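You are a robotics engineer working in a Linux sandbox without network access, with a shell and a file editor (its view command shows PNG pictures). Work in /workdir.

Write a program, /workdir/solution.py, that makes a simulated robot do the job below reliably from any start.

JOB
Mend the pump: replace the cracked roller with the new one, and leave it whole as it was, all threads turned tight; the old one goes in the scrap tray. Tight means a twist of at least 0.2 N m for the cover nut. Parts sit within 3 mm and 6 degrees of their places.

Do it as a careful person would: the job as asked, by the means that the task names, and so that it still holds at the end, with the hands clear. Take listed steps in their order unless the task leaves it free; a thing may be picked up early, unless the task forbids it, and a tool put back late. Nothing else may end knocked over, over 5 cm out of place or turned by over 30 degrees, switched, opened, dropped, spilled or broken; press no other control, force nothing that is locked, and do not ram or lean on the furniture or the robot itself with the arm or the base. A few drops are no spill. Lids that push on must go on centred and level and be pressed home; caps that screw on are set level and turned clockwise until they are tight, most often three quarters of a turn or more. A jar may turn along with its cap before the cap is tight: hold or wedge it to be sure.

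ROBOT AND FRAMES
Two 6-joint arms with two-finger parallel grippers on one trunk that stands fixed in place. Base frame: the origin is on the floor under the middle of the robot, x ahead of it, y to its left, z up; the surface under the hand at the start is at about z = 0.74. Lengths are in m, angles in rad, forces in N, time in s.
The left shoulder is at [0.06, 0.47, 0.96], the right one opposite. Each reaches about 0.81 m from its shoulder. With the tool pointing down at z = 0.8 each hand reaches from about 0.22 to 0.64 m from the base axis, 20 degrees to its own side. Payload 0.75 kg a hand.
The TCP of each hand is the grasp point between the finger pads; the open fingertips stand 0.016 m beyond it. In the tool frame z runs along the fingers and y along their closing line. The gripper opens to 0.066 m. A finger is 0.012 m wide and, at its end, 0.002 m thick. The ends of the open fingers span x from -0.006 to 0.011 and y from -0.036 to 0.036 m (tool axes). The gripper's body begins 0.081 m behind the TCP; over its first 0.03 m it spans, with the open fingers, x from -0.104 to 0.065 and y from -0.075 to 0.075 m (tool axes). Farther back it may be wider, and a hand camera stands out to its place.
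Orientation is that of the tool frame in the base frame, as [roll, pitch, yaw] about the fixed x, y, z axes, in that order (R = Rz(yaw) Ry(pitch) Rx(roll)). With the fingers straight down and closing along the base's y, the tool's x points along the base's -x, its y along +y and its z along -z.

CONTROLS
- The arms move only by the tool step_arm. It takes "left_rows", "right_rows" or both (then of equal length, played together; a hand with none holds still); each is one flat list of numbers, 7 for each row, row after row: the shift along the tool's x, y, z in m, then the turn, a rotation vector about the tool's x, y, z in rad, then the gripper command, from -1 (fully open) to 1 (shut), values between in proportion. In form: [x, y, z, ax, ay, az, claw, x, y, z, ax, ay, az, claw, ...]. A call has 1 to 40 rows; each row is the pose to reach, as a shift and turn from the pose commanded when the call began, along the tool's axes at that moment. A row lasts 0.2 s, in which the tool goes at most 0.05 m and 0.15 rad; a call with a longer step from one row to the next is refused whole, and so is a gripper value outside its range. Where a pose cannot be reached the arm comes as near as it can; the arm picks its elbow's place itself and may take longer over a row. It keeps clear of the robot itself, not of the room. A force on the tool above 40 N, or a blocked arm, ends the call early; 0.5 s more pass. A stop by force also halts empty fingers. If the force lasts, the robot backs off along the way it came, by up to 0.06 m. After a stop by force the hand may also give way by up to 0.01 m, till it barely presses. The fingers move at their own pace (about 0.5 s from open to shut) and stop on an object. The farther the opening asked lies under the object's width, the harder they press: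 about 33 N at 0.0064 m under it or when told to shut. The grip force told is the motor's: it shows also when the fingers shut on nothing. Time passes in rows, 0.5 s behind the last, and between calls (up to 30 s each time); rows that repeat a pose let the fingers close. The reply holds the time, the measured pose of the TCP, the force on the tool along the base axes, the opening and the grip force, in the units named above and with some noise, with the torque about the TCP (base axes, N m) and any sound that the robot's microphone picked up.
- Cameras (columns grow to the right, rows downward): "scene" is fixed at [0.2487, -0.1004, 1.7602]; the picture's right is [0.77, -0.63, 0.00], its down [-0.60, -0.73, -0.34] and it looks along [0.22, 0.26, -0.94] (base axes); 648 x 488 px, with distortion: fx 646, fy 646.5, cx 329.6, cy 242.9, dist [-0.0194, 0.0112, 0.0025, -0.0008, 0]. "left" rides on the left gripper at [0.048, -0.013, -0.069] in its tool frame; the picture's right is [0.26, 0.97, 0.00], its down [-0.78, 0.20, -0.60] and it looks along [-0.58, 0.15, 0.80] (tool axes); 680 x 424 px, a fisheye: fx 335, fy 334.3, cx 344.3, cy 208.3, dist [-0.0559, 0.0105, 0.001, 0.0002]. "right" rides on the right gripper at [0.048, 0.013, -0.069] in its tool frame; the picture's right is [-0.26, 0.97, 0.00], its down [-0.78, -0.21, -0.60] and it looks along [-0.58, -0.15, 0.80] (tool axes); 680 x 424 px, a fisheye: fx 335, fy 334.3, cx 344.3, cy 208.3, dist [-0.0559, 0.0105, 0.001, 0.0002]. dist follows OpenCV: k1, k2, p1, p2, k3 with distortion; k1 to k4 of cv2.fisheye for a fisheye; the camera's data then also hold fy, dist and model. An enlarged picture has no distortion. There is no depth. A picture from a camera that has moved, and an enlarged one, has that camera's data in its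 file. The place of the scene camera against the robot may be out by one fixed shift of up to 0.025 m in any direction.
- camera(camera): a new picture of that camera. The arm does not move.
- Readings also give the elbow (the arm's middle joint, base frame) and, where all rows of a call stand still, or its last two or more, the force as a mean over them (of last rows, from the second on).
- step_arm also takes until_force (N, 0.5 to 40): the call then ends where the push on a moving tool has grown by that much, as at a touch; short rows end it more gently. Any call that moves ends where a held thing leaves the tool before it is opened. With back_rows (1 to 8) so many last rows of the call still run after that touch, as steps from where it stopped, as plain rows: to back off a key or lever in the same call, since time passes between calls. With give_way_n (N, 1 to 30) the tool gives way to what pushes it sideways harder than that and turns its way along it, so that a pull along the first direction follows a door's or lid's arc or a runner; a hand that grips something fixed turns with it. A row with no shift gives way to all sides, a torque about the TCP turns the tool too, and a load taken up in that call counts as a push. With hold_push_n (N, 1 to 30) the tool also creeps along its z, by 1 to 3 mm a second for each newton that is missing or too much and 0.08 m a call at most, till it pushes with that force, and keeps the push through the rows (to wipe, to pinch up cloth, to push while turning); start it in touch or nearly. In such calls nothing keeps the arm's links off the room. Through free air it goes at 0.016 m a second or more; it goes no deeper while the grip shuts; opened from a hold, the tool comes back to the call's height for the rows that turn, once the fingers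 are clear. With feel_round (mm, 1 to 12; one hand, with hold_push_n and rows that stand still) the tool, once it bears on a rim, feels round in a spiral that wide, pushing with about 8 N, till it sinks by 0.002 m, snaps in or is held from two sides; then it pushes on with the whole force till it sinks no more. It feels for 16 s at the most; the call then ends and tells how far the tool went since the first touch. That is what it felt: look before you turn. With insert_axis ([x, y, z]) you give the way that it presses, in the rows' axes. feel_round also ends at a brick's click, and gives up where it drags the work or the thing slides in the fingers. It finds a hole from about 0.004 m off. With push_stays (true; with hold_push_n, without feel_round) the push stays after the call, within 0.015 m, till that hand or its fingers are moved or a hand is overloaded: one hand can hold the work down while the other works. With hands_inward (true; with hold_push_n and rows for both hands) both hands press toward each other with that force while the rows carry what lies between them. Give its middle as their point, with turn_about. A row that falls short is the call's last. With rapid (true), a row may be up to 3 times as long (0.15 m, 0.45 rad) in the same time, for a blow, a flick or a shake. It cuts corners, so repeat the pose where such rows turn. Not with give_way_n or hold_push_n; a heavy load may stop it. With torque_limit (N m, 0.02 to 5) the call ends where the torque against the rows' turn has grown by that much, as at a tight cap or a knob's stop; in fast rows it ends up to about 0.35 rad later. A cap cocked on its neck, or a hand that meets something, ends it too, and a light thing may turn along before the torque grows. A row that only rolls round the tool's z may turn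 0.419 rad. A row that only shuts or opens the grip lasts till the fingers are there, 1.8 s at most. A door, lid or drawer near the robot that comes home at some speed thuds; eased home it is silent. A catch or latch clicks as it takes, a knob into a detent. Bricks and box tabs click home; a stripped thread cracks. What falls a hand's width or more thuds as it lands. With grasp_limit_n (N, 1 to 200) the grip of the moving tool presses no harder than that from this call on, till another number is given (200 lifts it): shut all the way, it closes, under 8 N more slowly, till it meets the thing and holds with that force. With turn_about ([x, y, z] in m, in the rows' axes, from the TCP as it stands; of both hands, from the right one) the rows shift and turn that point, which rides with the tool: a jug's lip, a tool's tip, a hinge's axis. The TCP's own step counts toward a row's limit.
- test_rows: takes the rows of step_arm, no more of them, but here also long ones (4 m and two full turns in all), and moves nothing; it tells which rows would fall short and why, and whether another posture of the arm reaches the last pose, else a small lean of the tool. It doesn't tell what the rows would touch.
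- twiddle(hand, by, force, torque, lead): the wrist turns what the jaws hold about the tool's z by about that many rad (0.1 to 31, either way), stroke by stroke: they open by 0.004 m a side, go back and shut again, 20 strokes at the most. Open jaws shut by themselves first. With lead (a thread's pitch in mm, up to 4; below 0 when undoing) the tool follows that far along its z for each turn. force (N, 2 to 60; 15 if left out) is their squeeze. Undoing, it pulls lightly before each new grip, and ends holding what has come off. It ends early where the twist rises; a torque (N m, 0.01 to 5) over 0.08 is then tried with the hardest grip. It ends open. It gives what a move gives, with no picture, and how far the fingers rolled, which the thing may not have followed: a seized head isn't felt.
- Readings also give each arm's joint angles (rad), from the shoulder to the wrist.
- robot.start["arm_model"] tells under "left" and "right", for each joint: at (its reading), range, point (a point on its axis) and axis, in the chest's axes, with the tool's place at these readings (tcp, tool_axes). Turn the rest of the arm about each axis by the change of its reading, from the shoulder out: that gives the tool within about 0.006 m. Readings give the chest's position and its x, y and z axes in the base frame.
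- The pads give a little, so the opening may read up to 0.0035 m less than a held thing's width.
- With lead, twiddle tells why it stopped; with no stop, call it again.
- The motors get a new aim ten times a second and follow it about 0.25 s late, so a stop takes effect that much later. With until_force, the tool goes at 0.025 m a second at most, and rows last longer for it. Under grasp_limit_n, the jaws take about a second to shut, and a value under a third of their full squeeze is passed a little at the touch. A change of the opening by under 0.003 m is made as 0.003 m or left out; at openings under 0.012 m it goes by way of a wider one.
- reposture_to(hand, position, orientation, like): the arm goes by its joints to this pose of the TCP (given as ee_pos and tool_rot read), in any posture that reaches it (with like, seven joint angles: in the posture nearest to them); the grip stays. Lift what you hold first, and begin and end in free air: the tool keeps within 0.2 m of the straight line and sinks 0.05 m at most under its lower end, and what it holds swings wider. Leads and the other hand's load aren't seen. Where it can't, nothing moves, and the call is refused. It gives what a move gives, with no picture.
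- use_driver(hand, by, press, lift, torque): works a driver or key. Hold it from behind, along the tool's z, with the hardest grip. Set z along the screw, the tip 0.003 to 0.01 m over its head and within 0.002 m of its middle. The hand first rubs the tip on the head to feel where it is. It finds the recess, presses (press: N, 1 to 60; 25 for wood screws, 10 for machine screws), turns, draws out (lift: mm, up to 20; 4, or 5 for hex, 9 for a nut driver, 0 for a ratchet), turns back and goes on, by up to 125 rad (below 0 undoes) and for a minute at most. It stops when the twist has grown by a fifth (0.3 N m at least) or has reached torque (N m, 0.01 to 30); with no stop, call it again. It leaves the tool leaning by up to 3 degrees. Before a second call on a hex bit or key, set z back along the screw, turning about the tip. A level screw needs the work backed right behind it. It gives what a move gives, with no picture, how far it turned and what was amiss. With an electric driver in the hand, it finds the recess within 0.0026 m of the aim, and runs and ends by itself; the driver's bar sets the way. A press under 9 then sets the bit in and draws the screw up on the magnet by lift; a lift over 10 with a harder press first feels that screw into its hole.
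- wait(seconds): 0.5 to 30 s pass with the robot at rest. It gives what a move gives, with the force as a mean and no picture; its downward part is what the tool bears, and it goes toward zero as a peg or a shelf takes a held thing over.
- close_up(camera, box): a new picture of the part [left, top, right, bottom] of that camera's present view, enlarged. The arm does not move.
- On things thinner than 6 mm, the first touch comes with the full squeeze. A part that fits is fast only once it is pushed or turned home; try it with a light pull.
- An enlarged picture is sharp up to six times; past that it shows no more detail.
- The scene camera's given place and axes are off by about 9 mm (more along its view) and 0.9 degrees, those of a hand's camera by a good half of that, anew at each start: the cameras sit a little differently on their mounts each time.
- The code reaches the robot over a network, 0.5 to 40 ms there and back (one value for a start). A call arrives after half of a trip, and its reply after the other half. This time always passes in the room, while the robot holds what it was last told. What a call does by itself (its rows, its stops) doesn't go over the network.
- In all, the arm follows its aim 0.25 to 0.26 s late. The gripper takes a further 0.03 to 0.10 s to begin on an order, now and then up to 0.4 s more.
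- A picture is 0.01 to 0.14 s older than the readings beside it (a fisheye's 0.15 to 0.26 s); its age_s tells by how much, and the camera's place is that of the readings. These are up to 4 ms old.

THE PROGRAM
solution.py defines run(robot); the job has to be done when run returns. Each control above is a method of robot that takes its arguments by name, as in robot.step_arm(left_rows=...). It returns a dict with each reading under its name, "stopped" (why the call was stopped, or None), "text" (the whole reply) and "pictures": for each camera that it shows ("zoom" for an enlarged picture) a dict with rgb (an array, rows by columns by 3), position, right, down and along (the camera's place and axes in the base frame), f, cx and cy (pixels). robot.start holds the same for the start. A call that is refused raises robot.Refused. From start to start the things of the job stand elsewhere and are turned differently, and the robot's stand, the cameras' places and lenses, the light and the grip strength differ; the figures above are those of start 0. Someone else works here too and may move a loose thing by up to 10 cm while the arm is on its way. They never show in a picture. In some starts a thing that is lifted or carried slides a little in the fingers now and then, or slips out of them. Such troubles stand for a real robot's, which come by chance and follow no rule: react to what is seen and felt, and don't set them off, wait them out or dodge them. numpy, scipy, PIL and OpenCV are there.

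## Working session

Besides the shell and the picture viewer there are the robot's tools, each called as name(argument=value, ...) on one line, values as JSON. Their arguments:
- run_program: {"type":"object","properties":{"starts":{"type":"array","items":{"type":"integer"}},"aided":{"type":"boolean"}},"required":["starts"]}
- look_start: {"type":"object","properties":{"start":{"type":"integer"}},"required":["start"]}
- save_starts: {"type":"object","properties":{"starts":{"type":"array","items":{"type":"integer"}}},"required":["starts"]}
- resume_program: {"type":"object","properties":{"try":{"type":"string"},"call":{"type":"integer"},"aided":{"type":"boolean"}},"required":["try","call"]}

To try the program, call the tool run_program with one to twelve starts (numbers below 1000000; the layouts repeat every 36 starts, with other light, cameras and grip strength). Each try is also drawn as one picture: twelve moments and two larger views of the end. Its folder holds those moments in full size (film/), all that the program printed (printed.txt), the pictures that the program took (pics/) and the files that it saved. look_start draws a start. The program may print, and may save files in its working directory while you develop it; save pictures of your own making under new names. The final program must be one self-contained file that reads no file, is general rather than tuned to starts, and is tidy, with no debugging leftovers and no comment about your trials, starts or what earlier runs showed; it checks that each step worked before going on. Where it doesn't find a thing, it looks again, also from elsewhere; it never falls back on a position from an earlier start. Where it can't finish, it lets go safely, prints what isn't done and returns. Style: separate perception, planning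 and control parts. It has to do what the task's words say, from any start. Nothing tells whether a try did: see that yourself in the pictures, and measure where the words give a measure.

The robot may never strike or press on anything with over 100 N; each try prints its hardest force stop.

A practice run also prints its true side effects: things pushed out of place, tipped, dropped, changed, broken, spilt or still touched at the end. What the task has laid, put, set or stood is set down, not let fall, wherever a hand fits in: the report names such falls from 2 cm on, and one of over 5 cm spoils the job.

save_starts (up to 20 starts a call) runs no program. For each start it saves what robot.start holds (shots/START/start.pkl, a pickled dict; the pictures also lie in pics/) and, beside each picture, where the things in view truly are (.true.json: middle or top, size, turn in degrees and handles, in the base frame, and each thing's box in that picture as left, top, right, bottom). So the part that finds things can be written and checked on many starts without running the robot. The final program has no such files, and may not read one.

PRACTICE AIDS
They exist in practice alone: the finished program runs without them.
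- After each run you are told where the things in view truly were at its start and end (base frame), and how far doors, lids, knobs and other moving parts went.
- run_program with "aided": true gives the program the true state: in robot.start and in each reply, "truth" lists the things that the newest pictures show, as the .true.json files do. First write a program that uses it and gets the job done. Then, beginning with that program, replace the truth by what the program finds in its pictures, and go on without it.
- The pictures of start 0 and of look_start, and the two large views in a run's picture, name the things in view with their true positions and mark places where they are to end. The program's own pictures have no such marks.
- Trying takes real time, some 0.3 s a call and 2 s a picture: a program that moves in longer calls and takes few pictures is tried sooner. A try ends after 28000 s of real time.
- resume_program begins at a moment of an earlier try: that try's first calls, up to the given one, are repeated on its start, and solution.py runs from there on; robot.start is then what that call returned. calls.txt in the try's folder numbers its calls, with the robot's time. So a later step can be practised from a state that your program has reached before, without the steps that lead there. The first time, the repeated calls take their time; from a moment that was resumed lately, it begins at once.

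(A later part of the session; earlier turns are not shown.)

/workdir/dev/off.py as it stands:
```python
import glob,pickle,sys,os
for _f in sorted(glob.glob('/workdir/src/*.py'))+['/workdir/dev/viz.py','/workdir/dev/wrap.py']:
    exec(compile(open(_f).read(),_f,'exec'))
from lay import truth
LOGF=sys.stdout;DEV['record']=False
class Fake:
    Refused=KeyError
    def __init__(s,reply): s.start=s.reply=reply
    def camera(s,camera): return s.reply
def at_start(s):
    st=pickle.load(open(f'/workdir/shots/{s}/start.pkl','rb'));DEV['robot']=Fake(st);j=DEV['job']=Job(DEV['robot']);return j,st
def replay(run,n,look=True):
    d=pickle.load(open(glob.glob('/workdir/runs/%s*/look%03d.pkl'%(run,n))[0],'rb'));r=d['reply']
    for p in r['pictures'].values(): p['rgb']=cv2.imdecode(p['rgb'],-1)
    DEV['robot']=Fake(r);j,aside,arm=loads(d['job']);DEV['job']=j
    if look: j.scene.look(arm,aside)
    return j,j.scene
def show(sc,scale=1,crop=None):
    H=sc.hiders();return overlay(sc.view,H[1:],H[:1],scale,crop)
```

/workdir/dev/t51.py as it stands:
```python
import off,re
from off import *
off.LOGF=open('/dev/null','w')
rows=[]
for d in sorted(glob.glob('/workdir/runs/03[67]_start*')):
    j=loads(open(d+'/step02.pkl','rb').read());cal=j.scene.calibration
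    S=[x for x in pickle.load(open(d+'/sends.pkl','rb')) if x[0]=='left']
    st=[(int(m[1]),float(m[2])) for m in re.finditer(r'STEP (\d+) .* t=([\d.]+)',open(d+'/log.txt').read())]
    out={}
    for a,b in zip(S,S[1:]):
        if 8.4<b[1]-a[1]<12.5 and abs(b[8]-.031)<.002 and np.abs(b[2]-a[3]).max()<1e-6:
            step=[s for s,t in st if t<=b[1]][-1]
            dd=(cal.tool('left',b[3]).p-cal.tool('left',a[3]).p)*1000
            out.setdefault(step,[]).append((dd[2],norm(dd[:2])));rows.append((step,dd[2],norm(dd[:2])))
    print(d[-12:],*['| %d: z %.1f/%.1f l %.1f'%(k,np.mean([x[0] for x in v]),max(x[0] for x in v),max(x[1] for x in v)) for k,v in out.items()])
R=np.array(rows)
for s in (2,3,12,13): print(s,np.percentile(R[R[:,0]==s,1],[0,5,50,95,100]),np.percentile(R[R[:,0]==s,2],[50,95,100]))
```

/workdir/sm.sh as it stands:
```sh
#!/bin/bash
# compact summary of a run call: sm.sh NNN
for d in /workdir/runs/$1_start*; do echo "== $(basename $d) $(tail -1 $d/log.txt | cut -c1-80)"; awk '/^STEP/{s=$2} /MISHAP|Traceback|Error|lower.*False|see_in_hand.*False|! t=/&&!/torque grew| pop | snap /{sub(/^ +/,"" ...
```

run_program(starts=[147,148,151,153,154,157,160,161,164,165,159,156], aided=true)

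```text
start 147: the program ran to its end; ended at 1131 s after 565 calls; force stops 0; side effects: none; picture: runs/041_start147/film.png
truly, at the start (base frame, m): pump drive middle [0.412, 0.244, 0.821], turned -85.0 degrees; roller middle [0.53, 0.39, 0.765], turned 149.0 degrees; roller middle [0.427, 0.224, 0.847], turned -85.0 degrees; roller middle [0.423, 0.267, 0.847], turned -85.0 degrees; roller plate middle [0.412, 0.244, 0.872], turned -85.0 degrees; pump cover middle [0.412, 0.244, 0.884], turned -85.0 degrees; shaft cap middle [0.412, 0.244, 0.891], turned -85.0 degrees; cover nut middle [0.405, 0.326, 0.858], turned -85.0 degrees; cover nut middle [0.419, 0.162, 0.858], turned -85.0 degrees; cracked roller middle [0.387, 0.242, 0.847], turned -85.0 degrees; scrap top [0.509, 0.004, 0.754], turned -93.0 degrees; brown mailer middle [0.365, -0.49, 0.741], turned -90.0 degrees; brown mailer back wall middle [0.463, -0.49, 0.741], turned to -0.0 degrees (shut 90.0, open 0.0); brown mailer left outer wall middle [0.365, -0.35, 0.741], turned to 0.0 degrees (shut 90.0, open 0.0); brown mailer front wall middle [0.267, -0.49, 0.741], turned to 0.0 degrees (shut 90.0, open 0.0); brown mailer left back ear middle [0.462, -0.355, 0.741], turned to 0.0 degrees (shut 90.0, open 0.0)
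truly, at the end (base frame, m): pump drive middle [0.41, 0.244, 0.821], turned -85.0 degrees; roller middle [0.385, 0.241, 0.847], turned 163.0 degrees; roller middle [0.424, 0.223, 0.847], turned -85.0 degrees; roller middle [0.42, 0.267, 0.847], turned -86.0 degrees; roller plate middle [0.41, 0.244, 0.872], turned -84.0 degrees; pump cover middle [0.41, 0.243, 0.884], turned -85.0 degrees; shaft cap middle [0.41, 0.244, 0.891], turned -88.0 degrees; cover nut middle [0.403, 0.326, 0.858], turned -168.0 degrees; cover nut middle [0.417, 0.162, 0.858], turned 163.0 degrees; cracked roller middle [0.503, 0.019, 0.769], turned -137.0 degrees; scrap top [0.51, 0.004, 0.754], turned -93.0 degrees; brown mailer left front ear middle [0.268, -0.355, 0.741], turned to -0.0 degrees (shut 90.0, open 0.0); brown mailer left outer wall middle [0.365, -0.35, 0.741], turned to 0.0 degrees (shut 90.0, open 0.0); brown mailer left wall top middle [0.365, -0.315, 0.741], turned to 0.0 degrees (shut 90.0, open 0.0); brown mailer left inner wall middle [0.365, -0.281, 0.741], turned to 0.0 degrees (shut 90.0, open 0.0); sample label middle [0.486, -0.185, 0.815], turned -90.0 degrees
truly, parts that move: brown mailer back wall turns from 90 (shut) to 0 (open) degrees: -0 at the start, -0 to -0 on the way, -0 at the end; brown mailer left outer wall turns from 90 (shut) to 0 (open) degrees: 0 at the start, 0 to 0 on the way, 0 at the end; brown mailer front wall turns from 90 (shut) to 0 (open) degrees: 0 at the start, 0 to 0 on the way, 0 at the end; brown mailer left back ear turns from 90 (shut) to 0 (open) degrees: 0 at the start, 0 to 0 on the way, 0 at the end; brown mailer left front ear turns from 90 (shut) to 0 (open) degrees: -0 at the start, -0 to -0 on the way, -0 at the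 end; brown mailer left wall top turns from 90 (shut) to 0 (open) degrees: 0 at the start, 0 to 0 on the way, 0 at the end; brown mailer left inner wall turns from 90 (shut) to 0 (open) degrees: 0 at the start, 0 to 0 on the way, 0 at the end
The pump is mended and closed, and the cracked roller is in the scrap tray.

start 148: the program ran to its end; ended at 1178 s after 623 calls; force stops 0; side effects: none; picture: runs/041_start148/film.png
truly, at the start (base frame, m): pump drive middle [0.37, 0.197, 0.821], turned -99.0 degrees; roller middle [0.337, 0.399, 0.765], turned -132.0 degrees; roller middle [0.379, 0.173, 0.847], turned -99.0 degrees; roller middle [0.385, 0.216, 0.847], turned -99.0 degrees; roller plate middle [0.37, 0.197, 0.872], turned -99.0 degrees; pump cover middle [0.37, 0.197, 0.884], turned -99.0 degrees; shaft cap middle [0.37, 0.197, 0.891], turned -99.0 degrees; cover nut middle [0.382, 0.278, 0.858], turned -99.0 degrees; cover nut middle [0.357, 0.116, 0.858], turned -99.0 degrees; cracked roller middle [0.345, 0.201, 0.847], turned -99.0 degrees; scrap top [0.512, -0.025, 0.754], turned -92.0 degrees; brown mailer back wall middle [0.413, -0.49, 0.741], turned to -0.0 degrees (shut 90.0, open 0.0); brown mailer middle [0.315, -0.49, 0.741], turned -90.0 degrees; brown mailer lid middle [0.509, -0.49, 0.741], turned to -0.0 degrees (shut 90.0, open 0.0); brown mailer left back ear middle [0.412, -0.355, 0.741], turned to 0.0 degrees (shut 90.0, open 0.0); brown mailer left outer wall middle [0.315, -0.35, 0.741], turned to 0.0 degrees (shut 90.0, open 0.0)
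truly, at the end (base frame, m): pump drive middle [0.368, 0.197, 0.821], turned -99.0 degrees; roller middle [0.344, 0.201, 0.847], turned -126.0 degrees; roller middle [0.377, 0.174, 0.847], turned -99.0 degrees; roller middle [0.384, 0.217, 0.847], turned -97.0 degrees; roller plate middle [0.369, 0.197, 0.872], turned -99.0 degrees; pump cover middle [0.368, 0.197, 0.884], turned -98.0 degrees; shaft cap middle [0.368, 0.197, 0.891], turned -108.0 degrees; cover nut middle [0.381, 0.278, 0.858], turned 70.0 degrees; cover nut middle [0.356, 0.116, 0.858], turned 68.0 degrees; cracked roller middle [0.509, -0.016, 0.769], turned -126.0 degrees; scrap top [0.512, -0.025, 0.754], turned -92.0 degrees; brown mailer left outer wall middle [0.315, -0.35, 0.741], turned to 0.0 degrees (shut 90.0, open 0.0); sample label middle [0.436, -0.185, 0.815], turned -90.0 degrees; brown mailer left wall top middle [0.315, -0.315, 0.741], turned to 0.0 degrees (shut 90.0, open 0.0); brown mailer left inner wall middle [0.315, -0.281, 0.741], turned to 0.0 degrees (shut 90.0, open 0.0); brown mailer left front ear middle [0.218, -0.355, 0.741], turned to -0.0 degrees (shut 90.0, open 0.0)
truly, parts that move: brown mailer back wall turns from 90 (shut) to 0 (open) degrees: -0 at the start, -0 to -0 on the way, -0 at the end; brown mailer lid turns from 90 (shut) to 0 (open) degrees: -0 at the start, -0 to -0 on the way, -0 at the end; brown mailer left back ear turns from 90 (shut) to 0 (open) degrees: 0 at the start, 0 to 0 on the way, 0 at the end; brown mailer left outer wall turns from 90 (shut) to 0 (open) degrees: 0 at the start, 0 to 0 on the way, 0 at the end; brown mailer left wall top turns from 90 (shut) to 0 (open) degrees: 0 at the start, 0 to 0 on the way, 0 at the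 end; brown mailer left inner wall turns from 90 (shut) to 0 (open) degrees: 0 at the start, 0 to 0 on the way, 0 at the end; brown mailer left front ear turns from 90 (shut) to 0 (open) degrees: -0 at the start, -0 to -0 on the way, -0 at the end
The pump is mended and closed, and the cracked roller is in the scrap tray.

start 151: the program ran to its end; ended at 1129 s after 601 calls; force stops 0; side effects: none; picture: runs/041_start151/film.png
truly, at the start (base frame, m): pump drive middle [0.435, 0.161, 0.821], turned -69.0 degrees; roller middle [0.381, 0.322, 0.765], turned 44.0 degrees; roller middle [0.439, 0.186, 0.847], turned -69.0 degrees; roller plate middle [0.435, 0.161, 0.872], turned -69.0 degrees; pump cover middle [0.435, 0.161, 0.884], turned -69.0 degrees; shaft cap middle [0.435, 0.161, 0.891], turned -69.0 degrees; cover nut middle [0.405, 0.238, 0.858], turned -69.0 degrees; cover nut middle [0.465, 0.085, 0.858], turned -69.0 degrees; cracked roller middle [0.412, 0.152, 0.847], turned -69.0 degrees; scrap top [0.523, -0.029, 0.754], turned -91.0 degrees; sample label middle [0.486, -0.235, 0.815], turned -90.0 degrees; scrap tray middle [0.523, -0.029, 0.763], turned -91.0 degrees; blue kit board middle [0.429, 0.203, 0.745], turned -91.0 degrees; label feeder middle [0.521, -0.235, 0.777], turned -90.0 degrees
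truly, at the end (base frame, m): pump drive middle [0.433, 0.16, 0.821], turned -69.0 degrees; roller middle [0.41, 0.151, 0.847], turned 91.0 degrees; roller middle [0.453, 0.145, 0.847], turned -68.0 degrees; roller middle [0.437, 0.185, 0.847], turned -69.0 degrees; roller plate middle [0.434, 0.16, 0.872], turned -69.0 degrees; pump cover middle [0.434, 0.16, 0.884], turned -69.0 degrees; shaft cap middle [0.433, 0.16, 0.891], turned -74.0 degrees; cover nut middle [0.403, 0.237, 0.858], turned 96.0 degrees; cover nut middle [0.463, 0.084, 0.858], turned -153.0 degrees; cracked roller middle [0.523, -0.053, 0.769], turned -139.0 degrees; scrap top [0.524, -0.029, 0.754], turned -91.0 degrees; sample label middle [0.486, -0.235, 0.815], turned -90.0 degrees; brown mailer left front ear middle [0.268, -0.405, 0.741], turned to -0.0 degrees (shut 90.0, open 0.0); brown mailer left inner wall middle [0.365, -0.331, 0.741], turned to 0.0 degrees (shut 90.0, open 0.0); brown mailer left wall top middle [0.365, -0.365, 0.741], turned to 0.0 degrees (shut 90.0, open 0.0); brown mailer left outer wall middle [0.365, -0.4, 0.741], turned to 0.0 degrees (shut 90.0, open 0.0)
truly, parts that move: brown mailer left front ear turns from 90 (shut) to 0 (open) degrees: -0 at the start, -0 to -0 on the way, -0 at the end; brown mailer left inner wall turns from 90 (shut) to 0 (open) degrees: 0 at the start, 0 to 0 on the way, 0 at the end; brown mailer left wall top turns from 90 (shut) to 0 (open) degrees: 0 at the start, 0 to 0 on the way, 0 at the end; brown mailer left outer wall turns from 90 (shut) to 0 (open) degrees: 0 at the start, 0 to 0 on the way, 0 at the end; brown mailer left back ear turns from 90 (shut) to 0 (open) degrees: 0 at the start, 0 to 0 on the way, 0 at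 the end
The pump is mended and closed, and the cracked roller is in the scrap tray.

start 153: the program ran to its end; ended at 1205 s after 661 calls; force stops 0; side effects: none; picture: runs/041_start153/film.png
truly, at the start (base frame, m): pump drive middle [0.391, 0.104, 0.821], turned -101.0 degrees; roller middle [0.407, 0.385, 0.765], turned 149.0 degrees; roller middle [0.399, 0.08, 0.847], turned -101.0 degrees; roller middle [0.407, 0.123, 0.847], turned -101.0 degrees; roller plate middle [0.391, 0.104, 0.872], turned -101.0 degrees; pump cover middle [0.391, 0.104, 0.884], turned -101.0 degrees; shaft cap middle [0.391, 0.104, 0.891], turned -101.0 degrees; cover nut middle [0.406, 0.185, 0.858], turned -101.0 degrees; cover nut middle [0.376, 0.023, 0.858], turned -101.0 degrees; cracked roller middle [0.366, 0.109, 0.847], turned -101.0 degrees; scrap top [0.555, 0.089, 0.754], turned 48.0 degrees; blue kit board middle [0.434, 0.151, 0.745], turned -92.0 degrees; sample label middle [0.536, -0.235, 0.815], turned -90.0 degrees; brown mailer left inner wall middle [0.415, -0.331, 0.741], turned to 0.0 degrees (shut 90.0, open 0.0); label feeder middle [0.571, -0.235, 0.777], turned -90.0 degrees; scrap tray middle [0.555, 0.089, 0.763], turned 48.0 degrees
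truly, at the end (base frame, m): pump drive middle [0.389, 0.104, 0.821], turned -101.0 degrees; roller middle [0.364, 0.109, 0.847], turned 153.0 degrees; roller middle [0.397, 0.08, 0.847], turned -101.0 degrees; roller middle [0.405, 0.123, 0.847], turned -101.0 degrees; roller plate middle [0.389, 0.104, 0.872], turned -101.0 degrees; pump cover middle [0.389, 0.104, 0.884], turned -101.0 degrees; shaft cap middle [0.389, 0.104, 0.891], turned -25.0 degrees; cover nut middle [0.404, 0.185, 0.858], turned 52.0 degrees; cover nut middle [0.374, 0.023, 0.858], turned 59.0 degrees; cracked roller middle [0.56, 0.086, 0.769], turned -126.0 degrees; scrap top [0.555, 0.089, 0.754], turned 48.0 degrees; brown mailer left front ear middle [0.318, -0.405, 0.741], turned to -0.0 degrees (shut 90.0, open 0.0); brown mailer left wall top middle [0.415, -0.365, 0.741], turned to 0.0 degrees (shut 90.0, open 0.0); brown mailer left inner wall middle [0.415, -0.331, 0.741], turned to 0.0 degrees (shut 90.0, open 0.0); brown mailer left outer wall middle [0.415, -0.4, 0.741], turned to 0.0 degrees (shut 90.0, open 0.0); sample label middle [0.536, -0.235, 0.815], turned -90.0 degrees
truly, parts that move: brown mailer left inner wall turns from 90 (shut) to 0 (open) degrees: 0 at the start, 0 to 0 on the way, 0 at the end; brown mailer left front ear turns from 90 (shut) to 0 (open) degrees: -0 at the start, -0 to -0 on the way, -0 at the end; brown mailer left wall top turns from 90 (shut) to 0 (open) degrees: 0 at the start, 0 to 0 on the way, 0 at the end; brown mailer left outer wall turns from 90 (shut) to 0 (open) degrees: 0 at the start, 0 to 0 on the way, 0 at the end
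The pump is mended and closed, and the cracked roller is in the scrap tray.

start 154: the program ran to its end; ended at 1135 s after 600 calls; force stops 0; side effects: none; picture: runs/041_start154/film.png
truly, at the start (base frame, m): pump drive middle [0.431, 0.164, 0.821], turned -86.0 degrees; roller middle [0.519, 0.314, 0.765], turned 138.0 degrees; roller middle [0.445, 0.143, 0.847], turned -86.0 degrees; roller middle [0.442, 0.186, 0.847], turned -86.0 degrees; roller plate middle [0.431, 0.164, 0.872], turned -86.0 degrees; pump cover middle [0.431, 0.164, 0.884], turned -86.0 degrees; shaft cap middle [0.431, 0.164, 0.891], turned -86.0 degrees; cover nut middle [0.425, 0.246, 0.858], turned -86.0 degrees; cover nut middle [0.437, 0.082, 0.858], turned -86.0 degrees; cracked roller middle [0.406, 0.162, 0.847], turned -86.0 degrees; scrap top [0.495, -0.037, 0.754], turned -93.0 degrees; scrap tray middle [0.495, -0.037, 0.763], turned -93.0 degrees; sample label middle [0.486, -0.235, 0.815], turned -90.0 degrees; blue kit board middle [0.407, 0.197, 0.745], turned -93.0 degrees; label feeder middle [0.521, -0.235, 0.777], turned -90.0 degrees
truly, at the end (base frame, m): pump drive middle [0.429, 0.162, 0.821], turned -87.0 degrees; roller middle [0.404, 0.161, 0.847], turned 160.0 degrees; roller middle [0.443, 0.142, 0.847], turned -87.0 degrees; roller middle [0.441, 0.185, 0.847], turned -87.0 degrees; roller plate middle [0.429, 0.162, 0.872], turned 34.0 degrees; pump cover middle [0.43, 0.162, 0.884], turned -87.0 degrees; shaft cap middle [0.429, 0.162, 0.891], turned -86.0 degrees; cover nut middle [0.424, 0.244, 0.858], turned -107.0 degrees; cover nut middle [0.434, 0.08, 0.858], turned 85.0 degrees; cracked roller middle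 [0.492, -0.028, 0.769], turned -110.0 degrees; scrap top [0.495, -0.038, 0.754], turned -93.0 degrees; brown mailer left front ear middle [0.268, -0.405, 0.741], turned to -0.0 degrees (shut 90.0, open 0.0); brown mailer left wall top middle [0.365, -0.365, 0.741], turned to 0.0 degrees (shut 90.0, open 0.0); sample label middle [0.486, -0.235, 0.815], turned -90.0 degrees; brown mailer left inner wall middle [0.365, -0.331, 0.741], turned to 0.0 degrees (shut 90.0, open 0.0); brown mailer left outer wall middle [0.365, -0.4, 0.741], turned to 0.0 degrees (shut 90.0, open 0.0)
truly, parts that move: brown mailer left front ear turns from 90 (shut) to 0 (open) degrees: -0 at the start, -0 to -0 on the way, -0 at the end; brown mailer left wall top turns from 90 (shut) to 0 (open) degrees: 0 at the start, 0 to 0 on the way, 0 at the end; brown mailer left inner wall turns from 90 (shut) to 0 (open) degrees: 0 at the start, 0 to 0 on the way, 0 at the end; brown mailer left outer wall turns from 90 (shut) to 0 (open) degrees: 0 at the start, 0 to 0 on the way, 0 at the end
The pump is mended and closed, and the cracked roller is in the scrap tray.

start 157: the program ran to its end; ended at 1083 s after 560 calls; force stops 0; side effects: none; picture: runs/041_start157/film.png
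truly, at the start (base frame, m): pump drive middle [0.421, 0.344, 0.821], turned -102.0 degrees; roller middle [0.286, 0.413, 0.765], turned 140.0 degrees; roller middle [0.428, 0.321, 0.847], turned -102.0 degrees; roller plate middle [0.421, 0.344, 0.872], turned -102.0 degrees; pump cover middle [0.421, 0.344, 0.884], turned -102.0 degrees; shaft cap middle [0.421, 0.344, 0.891], turned -102.0 degrees; cover nut middle [0.438, 0.424, 0.858], turned -102.0 degrees; cover nut middle [0.403, 0.264, 0.858], turned -102.0 degrees; cracked roller middle [0.396, 0.35, 0.847], turned -102.0 degrees; scrap top [0.338, 0.085, 0.754], turned 36.0 degrees; brown mailer left back ear middle [0.412, -0.405, 0.741], turned to 0.0 degrees (shut 90.0, open 0.0); brown mailer back wall middle [0.413, -0.54, 0.741], turned to -0.0 degrees (shut 90.0, open 0.0); brown mailer left outer wall middle [0.315, -0.4, 0.741], turned to 0.0 degrees (shut 90.0, open 0.0); brown mailer middle [0.315, -0.54, 0.741], turned -90.0 degrees; brown mailer left lid wing middle [0.511, -0.419, 0.741], turned to 0.0 degrees (shut 90.0, open 0.0); brown mailer left wall top middle [0.315, -0.365, 0.741], turned to 0.0 degrees (shut 90.0, open 0.0)
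truly, at the end (base frame, m): pump drive middle [0.417, 0.345, 0.821], turned -103.0 degrees; roller middle [0.393, 0.35, 0.847], turned 141.0 degrees; roller middle [0.424, 0.321, 0.847], turned -103.0 degrees; roller middle [0.434, 0.363, 0.847], turned -103.0 degrees; roller plate middle [0.417, 0.345, 0.872], turned -103.0 degrees; pump cover middle [0.417, 0.345, 0.884], turned -103.0 degrees; shaft cap middle [0.417, 0.345, 0.891], turned -94.0 degrees; cover nut middle [0.435, 0.425, 0.858], turned 39.0 degrees; cover nut middle [0.398, 0.265, 0.858], turned -64.0 degrees; cracked roller middle [0.34, 0.085, 0.769], turned -144.0 degrees; scrap top [0.339, 0.085, 0.754], turned 36.0 degrees; sample label middle [0.436, -0.235, 0.815], turned -90.0 degrees; brown mailer left wall top middle [0.315, -0.365, 0.741], turned to 0.0 degrees (shut 90.0, open 0.0); brown mailer left inner wall middle [0.315, -0.331, 0.741], turned to 0.0 degrees (shut 90.0, open 0.0); brown mailer left outer wall middle [0.315, -0.4, 0.741], turned to 0.0 degrees (shut 90.0, open 0.0); brown mailer left front ear middle [0.218, -0.405, 0.741], turned to -0.0 degrees (shut 90.0, open 0.0)
truly, parts that move: brown mailer left back ear turns from 90 (shut) to 0 (open) degrees: 0 at the start, 0 to 0 on the way, 0 at the end; brown mailer back wall turns from 90 (shut) to 0 (open) degrees: -0 at the start, -0 to -0 on the way, -0 at the end; brown mailer left outer wall turns from 90 (shut) to 0 (open) degrees: 0 at the start, 0 to 0 on the way, 0 at the end; brown mailer left lid wing turns from 90 (shut) to 0 (open) degrees: 0 at the start, 0 to 0 on the way, 0 at the end; brown mailer left wall top turns from 90 (shut) to 0 (open) degrees: 0 at the start, 0 to 0 on the way, 0 at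 the end; brown mailer left inner wall turns from 90 (shut) to 0 (open) degrees: 0 at the start, 0 to 0 on the way, 0 at the end; brown mailer left front ear turns from 90 (shut) to 0 (open) degrees: -0 at the start, -0 to -0 on the way, -0 at the end
The pump is mended and closed, and the cracked roller is in the scrap tray.

start 160: the program ran to its end; ended at 1225 s after 670 calls; force stops 0; side effects: none; picture: runs/041_start160/film.png
truly, at the start (base frame, m): pump drive middle [0.433, 0.153, 0.821], turned -86.0 degrees; roller middle [0.297, 0.183, 0.765], turned -30.0 degrees; roller middle [0.444, 0.175, 0.847], turned -86.0 degrees; roller plate middle [0.433, 0.153, 0.872], turned -86.0 degrees; pump cover middle [0.433, 0.153, 0.884], turned -86.0 degrees; shaft cap middle [0.433, 0.153, 0.891], turned -86.0 degrees; cover nut middle [0.427, 0.234, 0.858], turned -86.0 degrees; cover nut middle [0.438, 0.071, 0.858], turned -86.0 degrees; cracked roller middle [0.408, 0.151, 0.847], turned -86.0 degrees; scrap top [0.49, -0.049, 0.754], turned -85.0 degrees; blue kit board middle [0.37, 0.171, 0.745], turned -85.0 degrees; sample label middle [0.436, -0.235, 0.815], turned -90.0 degrees; scrap tray middle [0.49, -0.049, 0.763], turned -85.0 degrees; label feeder middle [0.471, -0.235, 0.777], turned -90.0 degrees; brown mailer left inner wall middle [0.315, -0.331, 0.741], turned to 0.0 degrees (shut 90.0, open 0.0)
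truly, at the end (base frame, m): pump drive middle [0.431, 0.152, 0.821], turned -86.0 degrees; roller middle [0.406, 0.15, 0.847], turned 25.0 degrees; roller middle [0.445, 0.132, 0.847], turned -90.0 degrees; roller middle [0.442, 0.174, 0.847], turned -86.0 degrees; roller plate middle [0.431, 0.152, 0.872], turned -86.0 degrees; pump cover middle [0.431, 0.152, 0.884], turned -86.0 degrees; shaft cap middle [0.431, 0.152, 0.891], turned -73.0 degrees; cover nut middle [0.425, 0.234, 0.858], turned 150.0 degrees; cover nut middle [0.437, 0.07, 0.858], turned -170.0 degrees; cracked roller middle [0.498, -0.062, 0.769], turned -140.0 degrees; scrap top [0.491, -0.05, 0.754], turned -85.0 degrees; sample label middle [0.436, -0.235, 0.815], turned -90.0 degrees; brown mailer left wall top middle [0.315, -0.365, 0.741], turned to 0.0 degrees (shut 90.0, open 0.0); brown mailer left inner wall middle [0.315, -0.331, 0.741], turned to 0.0 degrees (shut 90.0, open 0.0); brown mailer left outer wall middle [0.315, -0.4, 0.741], turned to 0.0 degrees (shut 90.0, open 0.0); brown mailer left front ear middle [0.218, -0.405, 0.741], turned to -0.0 degrees (shut 90.0, open 0.0)
truly, parts that move: brown mailer left inner wall turns from 90 (shut) to 0 (open) degrees: 0 at the start, 0 to 0 on the way, 0 at the end; brown mailer left wall top turns from 90 (shut) to 0 (open) degrees: 0 at the start, 0 to 0 on the way, 0 at the end; brown mailer left outer wall turns from 90 (shut) to 0 (open) degrees: 0 at the start, 0 to 0 on the way, 0 at the end; brown mailer left front ear turns from 90 (shut) to 0 (open) degrees: -0 at the start, -0 to -0 on the way, -0 at the end; brown mailer left back ear turns from 90 (shut) to 0 (open) degrees: 0 at the start, 0 to 0 on the way,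 0 at the end
The pump is mended and closed, and the cracked roller is in the scrap tray.

start 161: the program ran to its end; ended at 640 s after 326 calls; force stops 6, the hardest at 41 N; side effects: none; picture: runs/041_start161/film.png
truly, at the start (base frame, m): pump drive middle [0.433, 0.292, 0.821], turned -89.0 degrees; roller middle [0.414, 0.109, 0.765], turned 171.0 degrees; roller middle [0.446, 0.27, 0.847], turned -89.0 degrees; roller plate middle [0.433, 0.292, 0.872], turned -89.0 degrees; pump cover middle [0.433, 0.292, 0.884], turned -89.0 degrees; shaft cap middle [0.433, 0.292, 0.891], turned -89.0 degrees; cover nut middle [0.431, 0.374, 0.858], turned -89.0 degrees; cover nut middle [0.435, 0.21, 0.858], turned -89.0 degrees; cracked roller middle [0.408, 0.291, 0.847], turned -89.0 degrees; scrap top [0.48, -0.011, 0.754], turned -91.0 degrees; brown mailer middle [0.365, -0.49, 0.741], turned -90.0 degrees; brown mailer back wall middle [0.463, -0.49, 0.741], turned to -0.0 degrees (shut 90.0, open 0.0); brown mailer left outer wall middle [0.365, -0.35, 0.741], turned to 0.0 degrees (shut 90.0, open 0.0); brown mailer front wall middle [0.267, -0.49, 0.741], turned to 0.0 degrees (shut 90.0, open 0.0); brown mailer left back ear middle [0.462, -0.355, 0.741], turned to 0.0 degrees (shut 90.0, open 0.0); brown mailer left wall top middle [0.365, -0.315, 0.741], turned to 0.0 degrees (shut 90.0, open 0.0)
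truly, at the end (base frame, m): pump drive middle [0.435, 0.291, 0.821], turned -90.0 degrees; roller middle [0.415, 0.109, 0.765], turned 171.0 degrees; roller middle [0.448, 0.27, 0.847], turned -90.0 degrees; roller plate middle [0.435, 0.292, 0.872], turned -90.0 degrees; pump cover middle [0.304, 0.441, 0.789], turned 45.0 degrees; shaft cap middle [0.287, 0.294, 0.758], turned -157.0 degrees; cover nut middle [0.307, 0.335, 0.758], turned -126.0 degrees; cover nut middle [0.312, 0.245, 0.758], turned -24.0 degrees; cracked roller middle [0.41, 0.291, 0.847], turned -90.0 degrees; scrap top [0.481, -0.011, 0.754], turned -91.0 degrees; brown mailer left front ear middle [0.268, -0.355, 0.741], turned to -0.0 degrees (shut 90.0, open 0.0); brown mailer left outer wall middle [0.365, -0.35, 0.741], turned to 0.0 degrees (shut 90.0, open 0.0); brown mailer left wall top middle [0.365, -0.315, 0.741], turned to 0.0 degrees (shut 90.0, open 0.0); brown mailer left inner wall middle [0.365, -0.281, 0.741], turned to 0.0 degrees (shut 90.0, open 0.0); sample label middle [0.486, -0.185, 0.815], turned -90.0 degrees; brown mailer front wall middle [0.267, -0.49, 0.741], turned to 0.0 degrees (shut 90.0, open 0.0)
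truly, parts that move: brown mailer back wall turns from 90 (shut) to 0 (open) degrees: -0 at the start, -0 to -0 on the way, -0 at the end; brown mailer left outer wall turns from 90 (shut) to 0 (open) degrees: 0 at the start, 0 to 0 on the way, 0 at the end; brown mailer front wall turns from 90 (shut) to 0 (open) degrees: 0 at the start, 0 to 0 on the way, 0 at the end; brown mailer left back ear turns from 90 (shut) to 0 (open) degrees: 0 at the start, 0 to 0 on the way, 0 at the end; brown mailer left wall top turns from 90 (shut) to 0 (open) degrees: 0 at the start, 0 to 0 on the way, 0 at the end; brown mailer left front ear turns from 90 (shut) to 0 (open) degrees: -0 at the start, -0 to -0 on the way, -0 at the end; brown mailer left inner wall turns from 90 (shut) to 0 (open) degrees: 0 at the start, 0 to 0 on the way, 0 at the end
Could not take off the roller plate: stopped in row 2 (left hand): the force on the tool passed its limit at 41 N (the readings are from after the stop); the commanded pose is now the measured one. Not done: take off the roller plate; take out the cracked roller; fit the new roller; fit the roller plate; fit the shaft cap; fit the cover; put on the left cover nut; screw on the right cover nut; leave the pump near its place; tighten the left cover nut; put the cracked roller in the scrap tray.

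start 164: the program ran to its end; ended at 1231 s after 686 calls; force stops 0; side effects: none; picture: runs/041_start164/film.png
truly, at the start (base frame, m): pump drive middle [0.398, 0.103, 0.821], turned -99.0 degrees; roller middle [0.299, 0.26, 0.765], turned -19.0 degrees; roller middle [0.407, 0.079, 0.847], turned -99.0 degrees; roller plate middle [0.398, 0.103, 0.872], turned -99.0 degrees; pump cover middle [0.398, 0.103, 0.884], turned -99.0 degrees; shaft cap middle [0.398, 0.103, 0.891], turned -99.0 degrees; cover nut middle [0.411, 0.184, 0.858], turned -99.0 degrees; cover nut middle [0.385, 0.022, 0.858], turned -99.0 degrees; cracked roller middle [0.373, 0.107, 0.847], turned -99.0 degrees; scrap top [0.433, -0.083, 0.754], turned -94.0 degrees; blue kit board middle [0.35, 0.154, 0.745], turned -94.0 degrees; sample label middle [0.436, -0.235, 0.815], turned -90.0 degrees; scrap tray middle [0.433, -0.083, 0.763], turned -94.0 degrees; label feeder middle [0.471, -0.235, 0.777], turned -90.0 degrees
truly, at the end (base frame, m): pump drive middle [0.395, 0.104, 0.821], turned -98.0 degrees; roller middle [0.371, 0.107, 0.847], turned 15.0 degrees; roller middle [0.405, 0.08, 0.847], turned -98.0 degrees; roller middle [0.411, 0.123, 0.847], turned -98.0 degrees; roller plate middle [0.396, 0.103, 0.872], turned -99.0 degrees; pump cover middle [0.396, 0.103, 0.884], turned -98.0 degrees; shaft cap middle [0.395, 0.104, 0.891], turned -105.0 degrees; cover nut middle [0.407, 0.185, 0.858], turned -58.0 degrees; cover nut middle [0.384, 0.022, 0.858], turned -46.0 degrees; cracked roller middle [0.425, -0.07, 0.769], turned 157.0 degrees; scrap top [0.433, -0.083, 0.754], turned -94.0 degrees; sample label middle [0.436, -0.235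, 0.815], turned -90.0 degrees; brown mailer left wall top middle [0.315, -0.365, 0.741], turned to 0.0 degrees (shut 90.0, open 0.0); brown mailer left inner wall middle [0.315, -0.331, 0.741], turned to 0.0 degrees (shut 90.0, open 0.0); brown mailer left outer wall middle [0.315, -0.4, 0.741], turned to 0.0 degrees (shut 90.0, open 0.0); brown mailer left front ear middle [0.218, -0.405, 0.741], turned to -0.0 degrees (shut 90.0, open 0.0)
truly, parts that move: brown mailer left wall top turns from 90 (shut) to 0 (open) degrees: 0 at the start, 0 to 0 on the way, 0 at the end; brown mailer left inner wall turns from 90 (shut) to 0 (open) degrees: 0 at the start, 0 to 0 on the way, 0 at the end; brown mailer left outer wall turns from 90 (shut) to 0 (open) degrees: 0 at the start, 0 to 0 on the way, 0 at the end; brown mailer left front ear turns from 90 (shut) to 0 (open) degrees: -0 at the start, -0 to -0 on the way, -0 at the end
The pump is mended and closed, and the cracked roller is in the scrap tray.

start 165: the program ran to its end; ended at 1185 s after 661 calls; force stops 0; side effects: none; picture: runs/041_start165/film.png
truly, at the start (base frame, m): pump drive middle [0.467, 0.195, 0.821], turned -103.0 degrees; roller middle [0.333, 0.228, 0.765], turned -76.0 degrees; roller middle [0.475, 0.171, 0.847], turned -103.0 degrees; roller middle [0.484, 0.213, 0.847], turned -103.0 degrees; roller plate middle [0.467, 0.195, 0.872], turned -103.0 degrees; pump cover middle [0.467, 0.195, 0.884], turned -103.0 degrees; shaft cap middle [0.467, 0.195, 0.891], turned -103.0 degrees; cover nut middle [0.486, 0.275, 0.858], turned -103.0 degrees; cover nut middle [0.449, 0.115, 0.858], turned -103.0 degrees; cracked roller middle [0.443, 0.2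, 0.847], turned -103.0 degrees; scrap top [0.522, -0.017, 0.754], turned -89.0 degrees; sample label middle [0.486, -0.185, 0.815], turned -90.0 degrees; scrap tray middle [0.522, -0.017, 0.763], turned -89.0 degrees; blue kit board middle [0.416, 0.21, 0.745], turned -89.0 degrees; label feeder middle [0.521, -0.185, 0.777], turned -90.0 degrees; brown mailer left inner wall middle [0.365, -0.281, 0.741], turned to 0.0 degrees (shut 90.0, open 0.0)
truly, at the end (base frame, m): pump drive middle [0.466, 0.195, 0.821], turned -103.0 degrees; roller middle [0.442, 0.2, 0.847], turned -75.0 degrees; roller middle [0.474, 0.171, 0.847], turned -103.0 degrees; roller middle [0.483, 0.213, 0.847], turned -103.0 degrees; roller plate middle [0.466, 0.195, 0.872], turned -103.0 degrees; pump cover middle [0.467, 0.194, 0.884], turned -103.0 degrees; shaft cap middle [0.466, 0.195, 0.891], turned -106.0 degrees; cover nut middle [0.484, 0.275, 0.858], turned 38.0 degrees; cover nut middle [0.448, 0.115, 0.858], turned 40.0 degrees; cracked roller middle [0.527, -0.019, 0.769], turned -107.0 degrees; scrap top [0.522, -0.017, 0.754], turned -89.0 degrees; brown mailer left front ear middle [0.268, -0.355, 0.741], turned to -0.0 degrees (shut 90.0, open 0.0); brown mailer left outer wall middle [0.365, -0.35, 0.741], turned to 0.0 degrees (shut 90.0, open 0.0); brown mailer left wall top middle [0.365, -0.315, 0.741], turned to 0.0 degrees (shut 90.0, open 0.0); brown mailer left inner wall middle [0.365, -0.281, 0.741], turned to 0.0 degrees (shut 90.0, open 0.0); sample label middle [0.486, -0.185, 0.815], turned -90.0 degrees
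truly, parts that move: brown mailer left inner wall turns from 90 (shut) to 0 (open) degrees: 0 at the start, 0 to 0 on the way, 0 at the end; brown mailer left front ear turns from 90 (shut) to 0 (open) degrees: -0 at the start, -0 to -0 on the way, -0 at the end; brown mailer left outer wall turns from 90 (shut) to 0 (open) degrees: 0 at the start, 0 to 0 on the way, 0 at the end; brown mailer left wall top turns from 90 (shut) to 0 (open) degrees: 0 at the start, 0 to 0 on the way, 0 at the end
The pump is mended and closed, and the cracked roller is in the scrap tray.

start 159: the program ran to its end; ended at 1431 s after 824 calls; force stops 0; side effects: none; picture: runs/041_start159/film.png
truly, at the start (base frame, m): pump drive middle [0.402, 0.078, 0.821], turned -95.0 degrees; roller middle [0.281, 0.22, 0.765], turned -61.0 degrees; roller middle [0.416, 0.099, 0.847], turned -95.0 degrees; roller plate middle [0.402, 0.078, 0.872], turned -95.0 degrees; pump cover middle [0.402, 0.078, 0.884], turned -95.0 degrees; shaft cap middle [0.402, 0.078, 0.891], turned -95.0 degrees; cover nut middle [0.409, 0.16, 0.858], turned -95.0 degrees; cover nut middle [0.394, -0.004, 0.858], turned -95.0 degrees; cracked roller middle [0.377, 0.08, 0.847], turned -95.0 degrees; scrap top [0.471, -0.126, 0.754], turned 24.0 degrees; blue kit board middle [0.359, 0.001, 0.745], turned -90.0 degrees; scrap tray middle [0.471, -0.126, 0.763], turned 24.0 degrees; green lead middle [0.489, 0.345, 0.743]
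truly, at the end (base frame, m): pump drive middle [0.398, 0.077, 0.821], turned -95.0 degrees; roller middle [0.373, 0.079, 0.847], turned -17.0 degrees; roller middle [0.409, 0.055, 0.847], turned -95.0 degrees; roller middle [0.412, 0.098, 0.847], turned -95.0 degrees; roller plate middle [0.398, 0.077, 0.872], turned -95.0 degrees; pump cover middle [0.399, 0.076, 0.884], turned -95.0 degrees; shaft cap middle [0.398, 0.077, 0.891], turned -83.0 degrees; cover nut middle [0.406, 0.159, 0.858], turned 166.0 degrees; cover nut middle [0.391, -0.004, 0.858], turned -155.0 degrees; cracked roller middle [0.47, -0.125, 0.769], turned -176.0 degrees; scrap top [0.471, -0.126, 0.754], turned 24.0 degrees; sample label middle [0.436, -0.435, 0.815], turned -90.0 degrees; label feeder middle [0.471, -0.435, 0.777], turned -90.0 degrees; brown mailer left inner wall middle [0.315, -0.531, 0.741], turned to 0.0 degrees (shut 90.0, open 0.0); purple lead middle [0.49, 0.45, 0.743]; green lead middle [0.489, 0.345, 0.743]
truly, parts that move: brown mailer left inner wall turns from 90 (shut) to 0 (open) degrees: 0 at the start, 0 to 0 on the way, 0 at the end; brown mailer left wall top turns from 90 (shut) to 0 (open) degrees: 0 at the start, 0 to 0 on the way, 0 at the end; brown mailer left outer wall turns from 90 (shut) to 0 (open) degrees: 0 at the start, 0 to 0 on the way, 0 at the end
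The pump is mended and closed, and the cracked roller is in the scrap tray.

start 156: the program ran to its end; ended at 1521 s after 926 calls; force stops 0; side effects: none; picture: runs/041_start156/film.png
truly, at the start (base frame, m): pump drive middle [0.384, 0.05, 0.821], turned -74.0 degrees; roller middle [0.527, 0.144, 0.765], turned -78.0 degrees; roller middle [0.402, 0.033, 0.847], turned -74.0 degrees; roller middle [0.39, 0.075, 0.847], turned -74.0 degrees; roller plate middle [0.384, 0.05, 0.872], turned -74.0 degrees; pump cover middle [0.384, 0.05, 0.884], turned -74.0 degrees; shaft cap middle [0.384, 0.05, 0.891], turned -74.0 degrees; cover nut middle [0.362, 0.129, 0.858], turned -74.0 degrees; cover nut middle [0.406, -0.028, 0.858], turned -74.0 degrees; cracked roller middle [0.36, 0.044, 0.847], turned -74.0 degrees; scrap top [0.548, -0.09, 0.754], turned -87.0 degrees; blue kit board middle [0.437, 0.135, 0.745], turned -87.0 degrees; sample label middle [0.486, -0.285, 0.815], turned -90.0 degrees; scrap tray middle [0.548, -0.09, 0.763], turned -87.0 degrees; label feeder middle [0.521, -0.285, 0.777], turned -90.0 degrees; brown mailer left inner wall middle [0.365, -0.381, 0.741], turned to 0.0 degrees (shut 90.0, open 0.0)
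truly, at the end (base frame, m): pump drive middle [0.375, 0.071, 0.821], turned -66.0 degrees; roller middle [0.353, 0.061, 0.847], turned -18.0 degrees; roller middle [0.396, 0.056, 0.847], turned -66.0 degrees; roller middle [0.378, 0.096, 0.847], turned -66.0 degrees; roller plate middle [0.376, 0.071, 0.872], turned -66.0 degrees; pump cover middle [0.375, 0.072, 0.884], turned -66.0 degrees; shaft cap middle [0.375, 0.071, 0.891], turned -166.0 degrees; cover nut middle [0.342, 0.146, 0.858], turned 45.0 degrees; cover nut middle [0.409, -0.004, 0.858], turned 67.0 degrees; cracked roller middle [0.543, -0.103, 0.769], turned 166.0 degrees; scrap top [0.548, -0.09, 0.754], turned -87.0 degrees; sample label middle [0.486, -0.285, 0.815], turned -90.0 degrees; brown mailer left inner wall middle [0.365, -0.381, 0.741], turned to 0.0 degrees (shut 90.0, open 0.0); brown mailer left wall top middle [0.365, -0.415, 0.741], turned to 0.0 degrees (shut 90.0, open 0.0); brown mailer left front ear middle [0.268, -0.455, 0.741], turned to -0.0 degrees (shut 90.0, open 0.0); brown mailer left outer wall middle [0.365, -0.45, 0.741], turned to 0.0 degrees (shut 90.0, open 0.0)
truly, parts that move: brown mailer left inner wall turns from 90 (shut) to 0 (open) degrees: 0 at the start, 0 to 0 on the way, 0 at the end; brown mailer left wall top turns from 90 (shut) to 0 (open) degrees: 0 at the start, 0 to 0 on the way, 0 at the end; brown mailer left front ear turns from 90 (shut) to 0 (open) degrees: -0 at the start, -0 to -0 on the way, -0 at the end; brown mailer left outer wall turns from 90 (shut) to 0 (open) degrees: 0 at the start, 0 to 0 on the way, 0 at the end
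The pump is mended and closed, and the cracked roller is in the scrap tray.
```

```bash
cd /workdir; ./sm.sh 041 | cut -c1-170; sed -n '/STEP 6/,$p' runs/041_start161/log.txt | head -70 | cut -c1-200
```

```text
== 041_start147 END t=1131
  wring 0.3310 0.3458
== 041_start148 END t=1178
  [13] L363 = lower right cover nut . 0.1060 0.0060 -> False TRUE [ 82.   0. 111.] y-170 t0 | est [ 82.5   0.3 110.9] y0 t0.4
  wring 0.3277 0.3258
== 041_start151 END t=1129
  wring 0.3255 0.3345
== 041_start153 END t=1205
  [12] L334 = lower left cover nut . 0.1060 0.0060 -> False TRUE [-81.   2. 112.] y175 t0 | est [-81.1   1.1 112.5] y-2 t0.3
  [13] L383 = lower right cover nut . 0.1060 0.0060 -> False TRUE [ 83.   2. 112.] y-171 t0 | est [ 83.9   1.9 112.2] y-3 t0.5
  wring 0.3409 0.2576
== 041_start154 END t=1135
  wring 0.3348 0.3493
== 041_start156 END t=1520
  [9] L300 = lower roller plate . 0.1120 0.0060 -> False TRUE [  0.   0. 118.] y4 t1 | est [  1.3  -0.3 117.5] y0 t0.4
  [9] L317 = lower roller plate . 0.1120 0.0060 -> False TRUE [  0.   0. 118.] y4 t1 | est [  0.7  -0.1 117.5] y0 t0.7
  [9] L333 = lower roller plate . 0.1120 0.0060 -> False TRUE [  0.   0. 118.] y3 t1 | est [  1.    0.2 117.4] y0 t0.5
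  [9] L350 = lower roller plate . 0.1120 0.0060 -> False TRUE [  0.   0. 118.] y3 t1 | est [  1.   -0.2 117.1] y0 t0.3
  [9] L367 = lower roller plate . 0.1120 0.0060 -> False TRUE [  0.   0. 118.] y3 t1 | est [  1.    0.2 117.4] y0 t0.4
  [9] L378 = lower roller plate . 0.1120 0.0060 -> False TRUE [  3.   1. 144.] y4 t1 | est [  3.3   1.4 142.8] y0 t0.5
  [9] L382 MISHAP Mishap('the roller plate does not go on') t=891
  wring 0.3206 0.3295
== 041_start157 END t=1083
  wring 0.3216 0.3286
== 041_start159 END t=1431
  [9] L287 = lower roller plate . 0.1120 0.0060 -> False TRUE [  3.   3. 143.] y0 t1 | est [  2.4   2.7 143.2] y0 t0.1
  [13] L452 MISHAP Mishap('the pump does not show') t=1181
  wring 0.3277 0.3337
== 041_start160 END t=1225
  [11] L313 = lower cover . 0.0950 0.0060 -> False TRUE [  0.   1. 111.] y0 t0 | est [ -0.4   1.4 110.5] y0 t0.2
  wring 0.3218 0.3552
== 041_start161 END t=640
  [6] L160 ! t=527.3 stopped in row 2 (left hand): the force on the tool passed its limit at 40 N (the readings are from after the stop) None False w 31.9 F [-0.
  [6] L162 MISHAP Mishap('stopped in row 2 (left hand): the force on the tool passed its limit at 40 N (the readings are from after the stop)') t=527
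  [6] L169 ! t=548.0 stopped in row 2 (left hand): the force on the tool passed its limit at 40 N (the readings are from after the stop) None False w 33.0 F [-1.
  [6] L171 MISHAP Mishap('stopped in row 2 (left hand): the force on the tool passed its limit at 40 N (the readings are from after the stop)') t=548
  [6] L178 ! t=569.4 stopped in row 2 (left hand): the force on the tool passed its limit at 41 N (the readings are from after the stop) None False w 33.1 F [-0.
  [6] L179 MISHAP Mishap('stopped in row 2 (left hand): the force on the tool passed its limit at 41 N (the readings are from after the stop)') t=569
  [6] L186 ! t=590.1 stopped in row 2 (left hand): the force on the tool passed its limit at 40 N (the readings are from after the stop) None False w 33.5 F [0. 
  [6] L187 MISHAP Mishap('stopped in row 2 (left hand): the force on the tool passed its limit at 40 N (the readings are from after the stop)') t=590
  [6] L194 ! t=609.1 stopped in row 2 (left hand): the force on the tool passed its limit at 40 N (the readings are from after the stop) None False w 33.6 F [-1.
  [6] L195 MISHAP Mishap('stopped in row 2 (left hand): the force on the tool passed its limit at 40 N (the readings are from after the stop)') t=609
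  [6] L202 ! t=629.5 stopped in row 2 (left hand): the force on the tool passed its limit at 41 N (the readings are from after the stop) None False w 33.4 F [-0.
  [6] L204 MISHAP Mishap('stopped in row 2 (left hand): the force on the tool passed its limit at 41 N (the readings are from after the stop)') t=630
  wring
== 041_start164 END t=1231
  [13] L386 MISHAP Mishap('the pump does not show') t=926
  [13] L407 MISHAP Mishap('the pump does not show') t=1028
  wring 0.3250 0.3309
== 041_start165 END t=1185
  [2] L65 ! t=195.9 stopped in row 12 (left hand): the held thing left the tool None False w 0.0 F [ 1.  -0.8  1.6]
  [2] L66 MISHAP Mishap('stopped in row 12 (left hand): the held thing left the tool') t=196
  [8] L214 MISHAP Mishap('the new roller is no longer where it was') t=532
  [13] L394 = lower right cover nut . 0.1060 0.0060 -> False TRUE [ 81.  -1. 111.] y171 t0 | est [ 81.4  -0.9 111.5] y37 t0.2
  [13] L402 = lower right cover nut . 0.1060 0.0060 -> False TRUE [ 81.  -1. 111.] y170 t0 | est [ 81.7  -0.7 110.8] y37 t0.2
  wring 0.3434 0.3307
STEP 6 take off the roller plate t=510.5
> take_from_pump roller plate t=510
 # look 32 True 1 0.96/345 d[-0.4  0.1 -0.1] [-0.  0.  0.]
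 ! t=527.3 stopped in row 2 (left hand): the force on the tool passed its limit at 40 N (the readings are from after the stop); the commanded pose is now the measured one None False w 31.9 F [-0.7  0.
 ~ settle 8s [ 1.  -0.2  4.4] [-0.  -0.6 -0. ]
MISHAP Mishap('stopped in row 2 (left hand): the force on the tool passed its limit at 40 N (the readings are from after the stop); the commanded pose is now the measured one') t=527
> get_clear t=527
 > search t=529
  # look 33 True 1 0.95/300 d[-0.1 -2.9  0.3] [-0.  0. -0.]
STEP 6 take off the roller plate t=533.6
> take_from_pump roller plate t=534
 # look 34 True 1 0.95/344 d[ 0.1  1.5 -0. ] [-0.  0. -0.]
 ! t=548.0 stopped in row 2 (left hand): the force on the tool passed its limit at 40 N (the readings are from after the stop); the commanded pose is now the measured one None False w 33.0 F [-1.   0.
 ~ settle 8s [ 1.  -0.2  4.6] [-0.  -0.5  0.1]
MISHAP Mishap('stopped in row 2 (left hand): the force on the tool passed its limit at 40 N (the readings are from after the stop); the commanded pose is now the measured one') t=548
> get_clear t=548
 > search t=549
  # look 35 True 1 0.96/300 d[ 0.2 -1.5  0.3] [-0.   0.  -0.1]
STEP 6 take off the roller plate t=554.2
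> take_from_pump roller plate t=554
 # look 36 True 1 0.96/364 d[-0.1  1.1 -0. ] [-0.1 -0.   0.1]
 ! t=569.4 stopped in row 2 (left hand): the force on the tool passed its limit at 41 N (the readings are from after the stop); the commanded pose is now the measured one None False w 33.1 F [-0.8  1.
MISHAP Mishap('stopped in row 2 (left hand): the force on the tool passed its limit at 41 N (the readings are from after the stop); the commanded pose is now the measured one') t=569
> get_clear t=569
 > search t=571
  # look 37 True 1 0.95/298 d[-0.  -0.9  0.2] [-0.   0.  -0.1]
STEP 6 take off the roller plate t=575.5
> take_from_pump roller plate t=576
 # look 38 True 1 0.96/347 d[ 0.1  0.8 -0.2] [-0.  -0.   0.1]
 ! t=590.1 stopped in row 2 (left hand): the force on the tool passed its limit at 40 N (the readings are from after the stop); the commanded pose is now the measured one None False w 33.5 F [0.  0.1 
MISHAP Mishap('stopped in row 2 (left hand): the force on the tool passed its limit at 40 N (the readings are from after the stop); the commanded pose is now the measured one') t=590
> get_clear t=590
 > search t=591
  # look 39 True 1 0.94/295 d[ 0.  -0.8  0.2] [-0.   0.  -0.1]
STEP 6 take off the roller plate t=596.3
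> take_from_pump roller plate t=596
 # look 40 True 1 0.97/354 d[ 0.2  0.5 -0.2] [-0.  -0.   0.1]
 ! t=609.1 stopped in row 2 (left hand): the force on the tool passed its limit at 40 N (the readings are from after the stop); the commanded pose is now the measured one None False w 33.6 F [-1.7 -0.
MISHAP Mishap('stopped in row 2 (left hand): the force on the tool passed its limit at 40 N (the readings are from after the stop); the commanded pose is now the measured one') t=609
> get_clear t=609
 > search t=610
  # look 41 True 1 0.94/296 d[ 0.1 -0.5  0.2] [-0.   0.  -0.1]
STEP 6 take off the roller plate t=615.3
> take_from_pump roller plate t=615
 # look 42 True 1 0.96/349 d[ 0.2  0.4 -0.2] [-0.  -0.   0.1]
 ! t=629.5 stopped in row 2 (left hand): the force on the tool passed its limit at 41 N (the readings are from after the stop); the commanded pose is now the measured one None False w 33.4 F [-0.5  0.
 ~ settle 8s [1.  0.4 4.4] [ 0.  -0.5  0.1]
MISHAP Mishap('stopped in row 2 (left hand): the force on the tool passed its limit at 41 N (the readings are from after the stop); the commanded pose is now the measured one') t=630
> get_clear t=630
 > search t=631
  # look 43 True 1 0.95/298 d[ 0.1 -0.4  0.2] [-0.   0.  -0.1]
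END t=640
```

```bash
cd /workdir/dev; sed -i 's#runs/03\[67\]_start#runs/041_start#' t51.py; timeout 300 python3 t51.py 2>&1 | tail -18
```

```text
041_start147
041_start148
041_start151
041_start153
041_start154
041_start156
041_start157
041_start159
041_start160
041_start161
041_start164
041_start165
Traceback (most recent call last):
  File "/workdir/dev/t51.py", line 17, in <module>
    for s in (2,3,12,13): print(s,np.percentile(R[R[:,0]==s,1],[0,5,50,95,100]),np.percentile(R[R[:,0]==s,2],[50,95,100]))
                                                  ~^^^^^
IndexError: too many indices for array: array is 1-dimensional, but 2 were indexed
```

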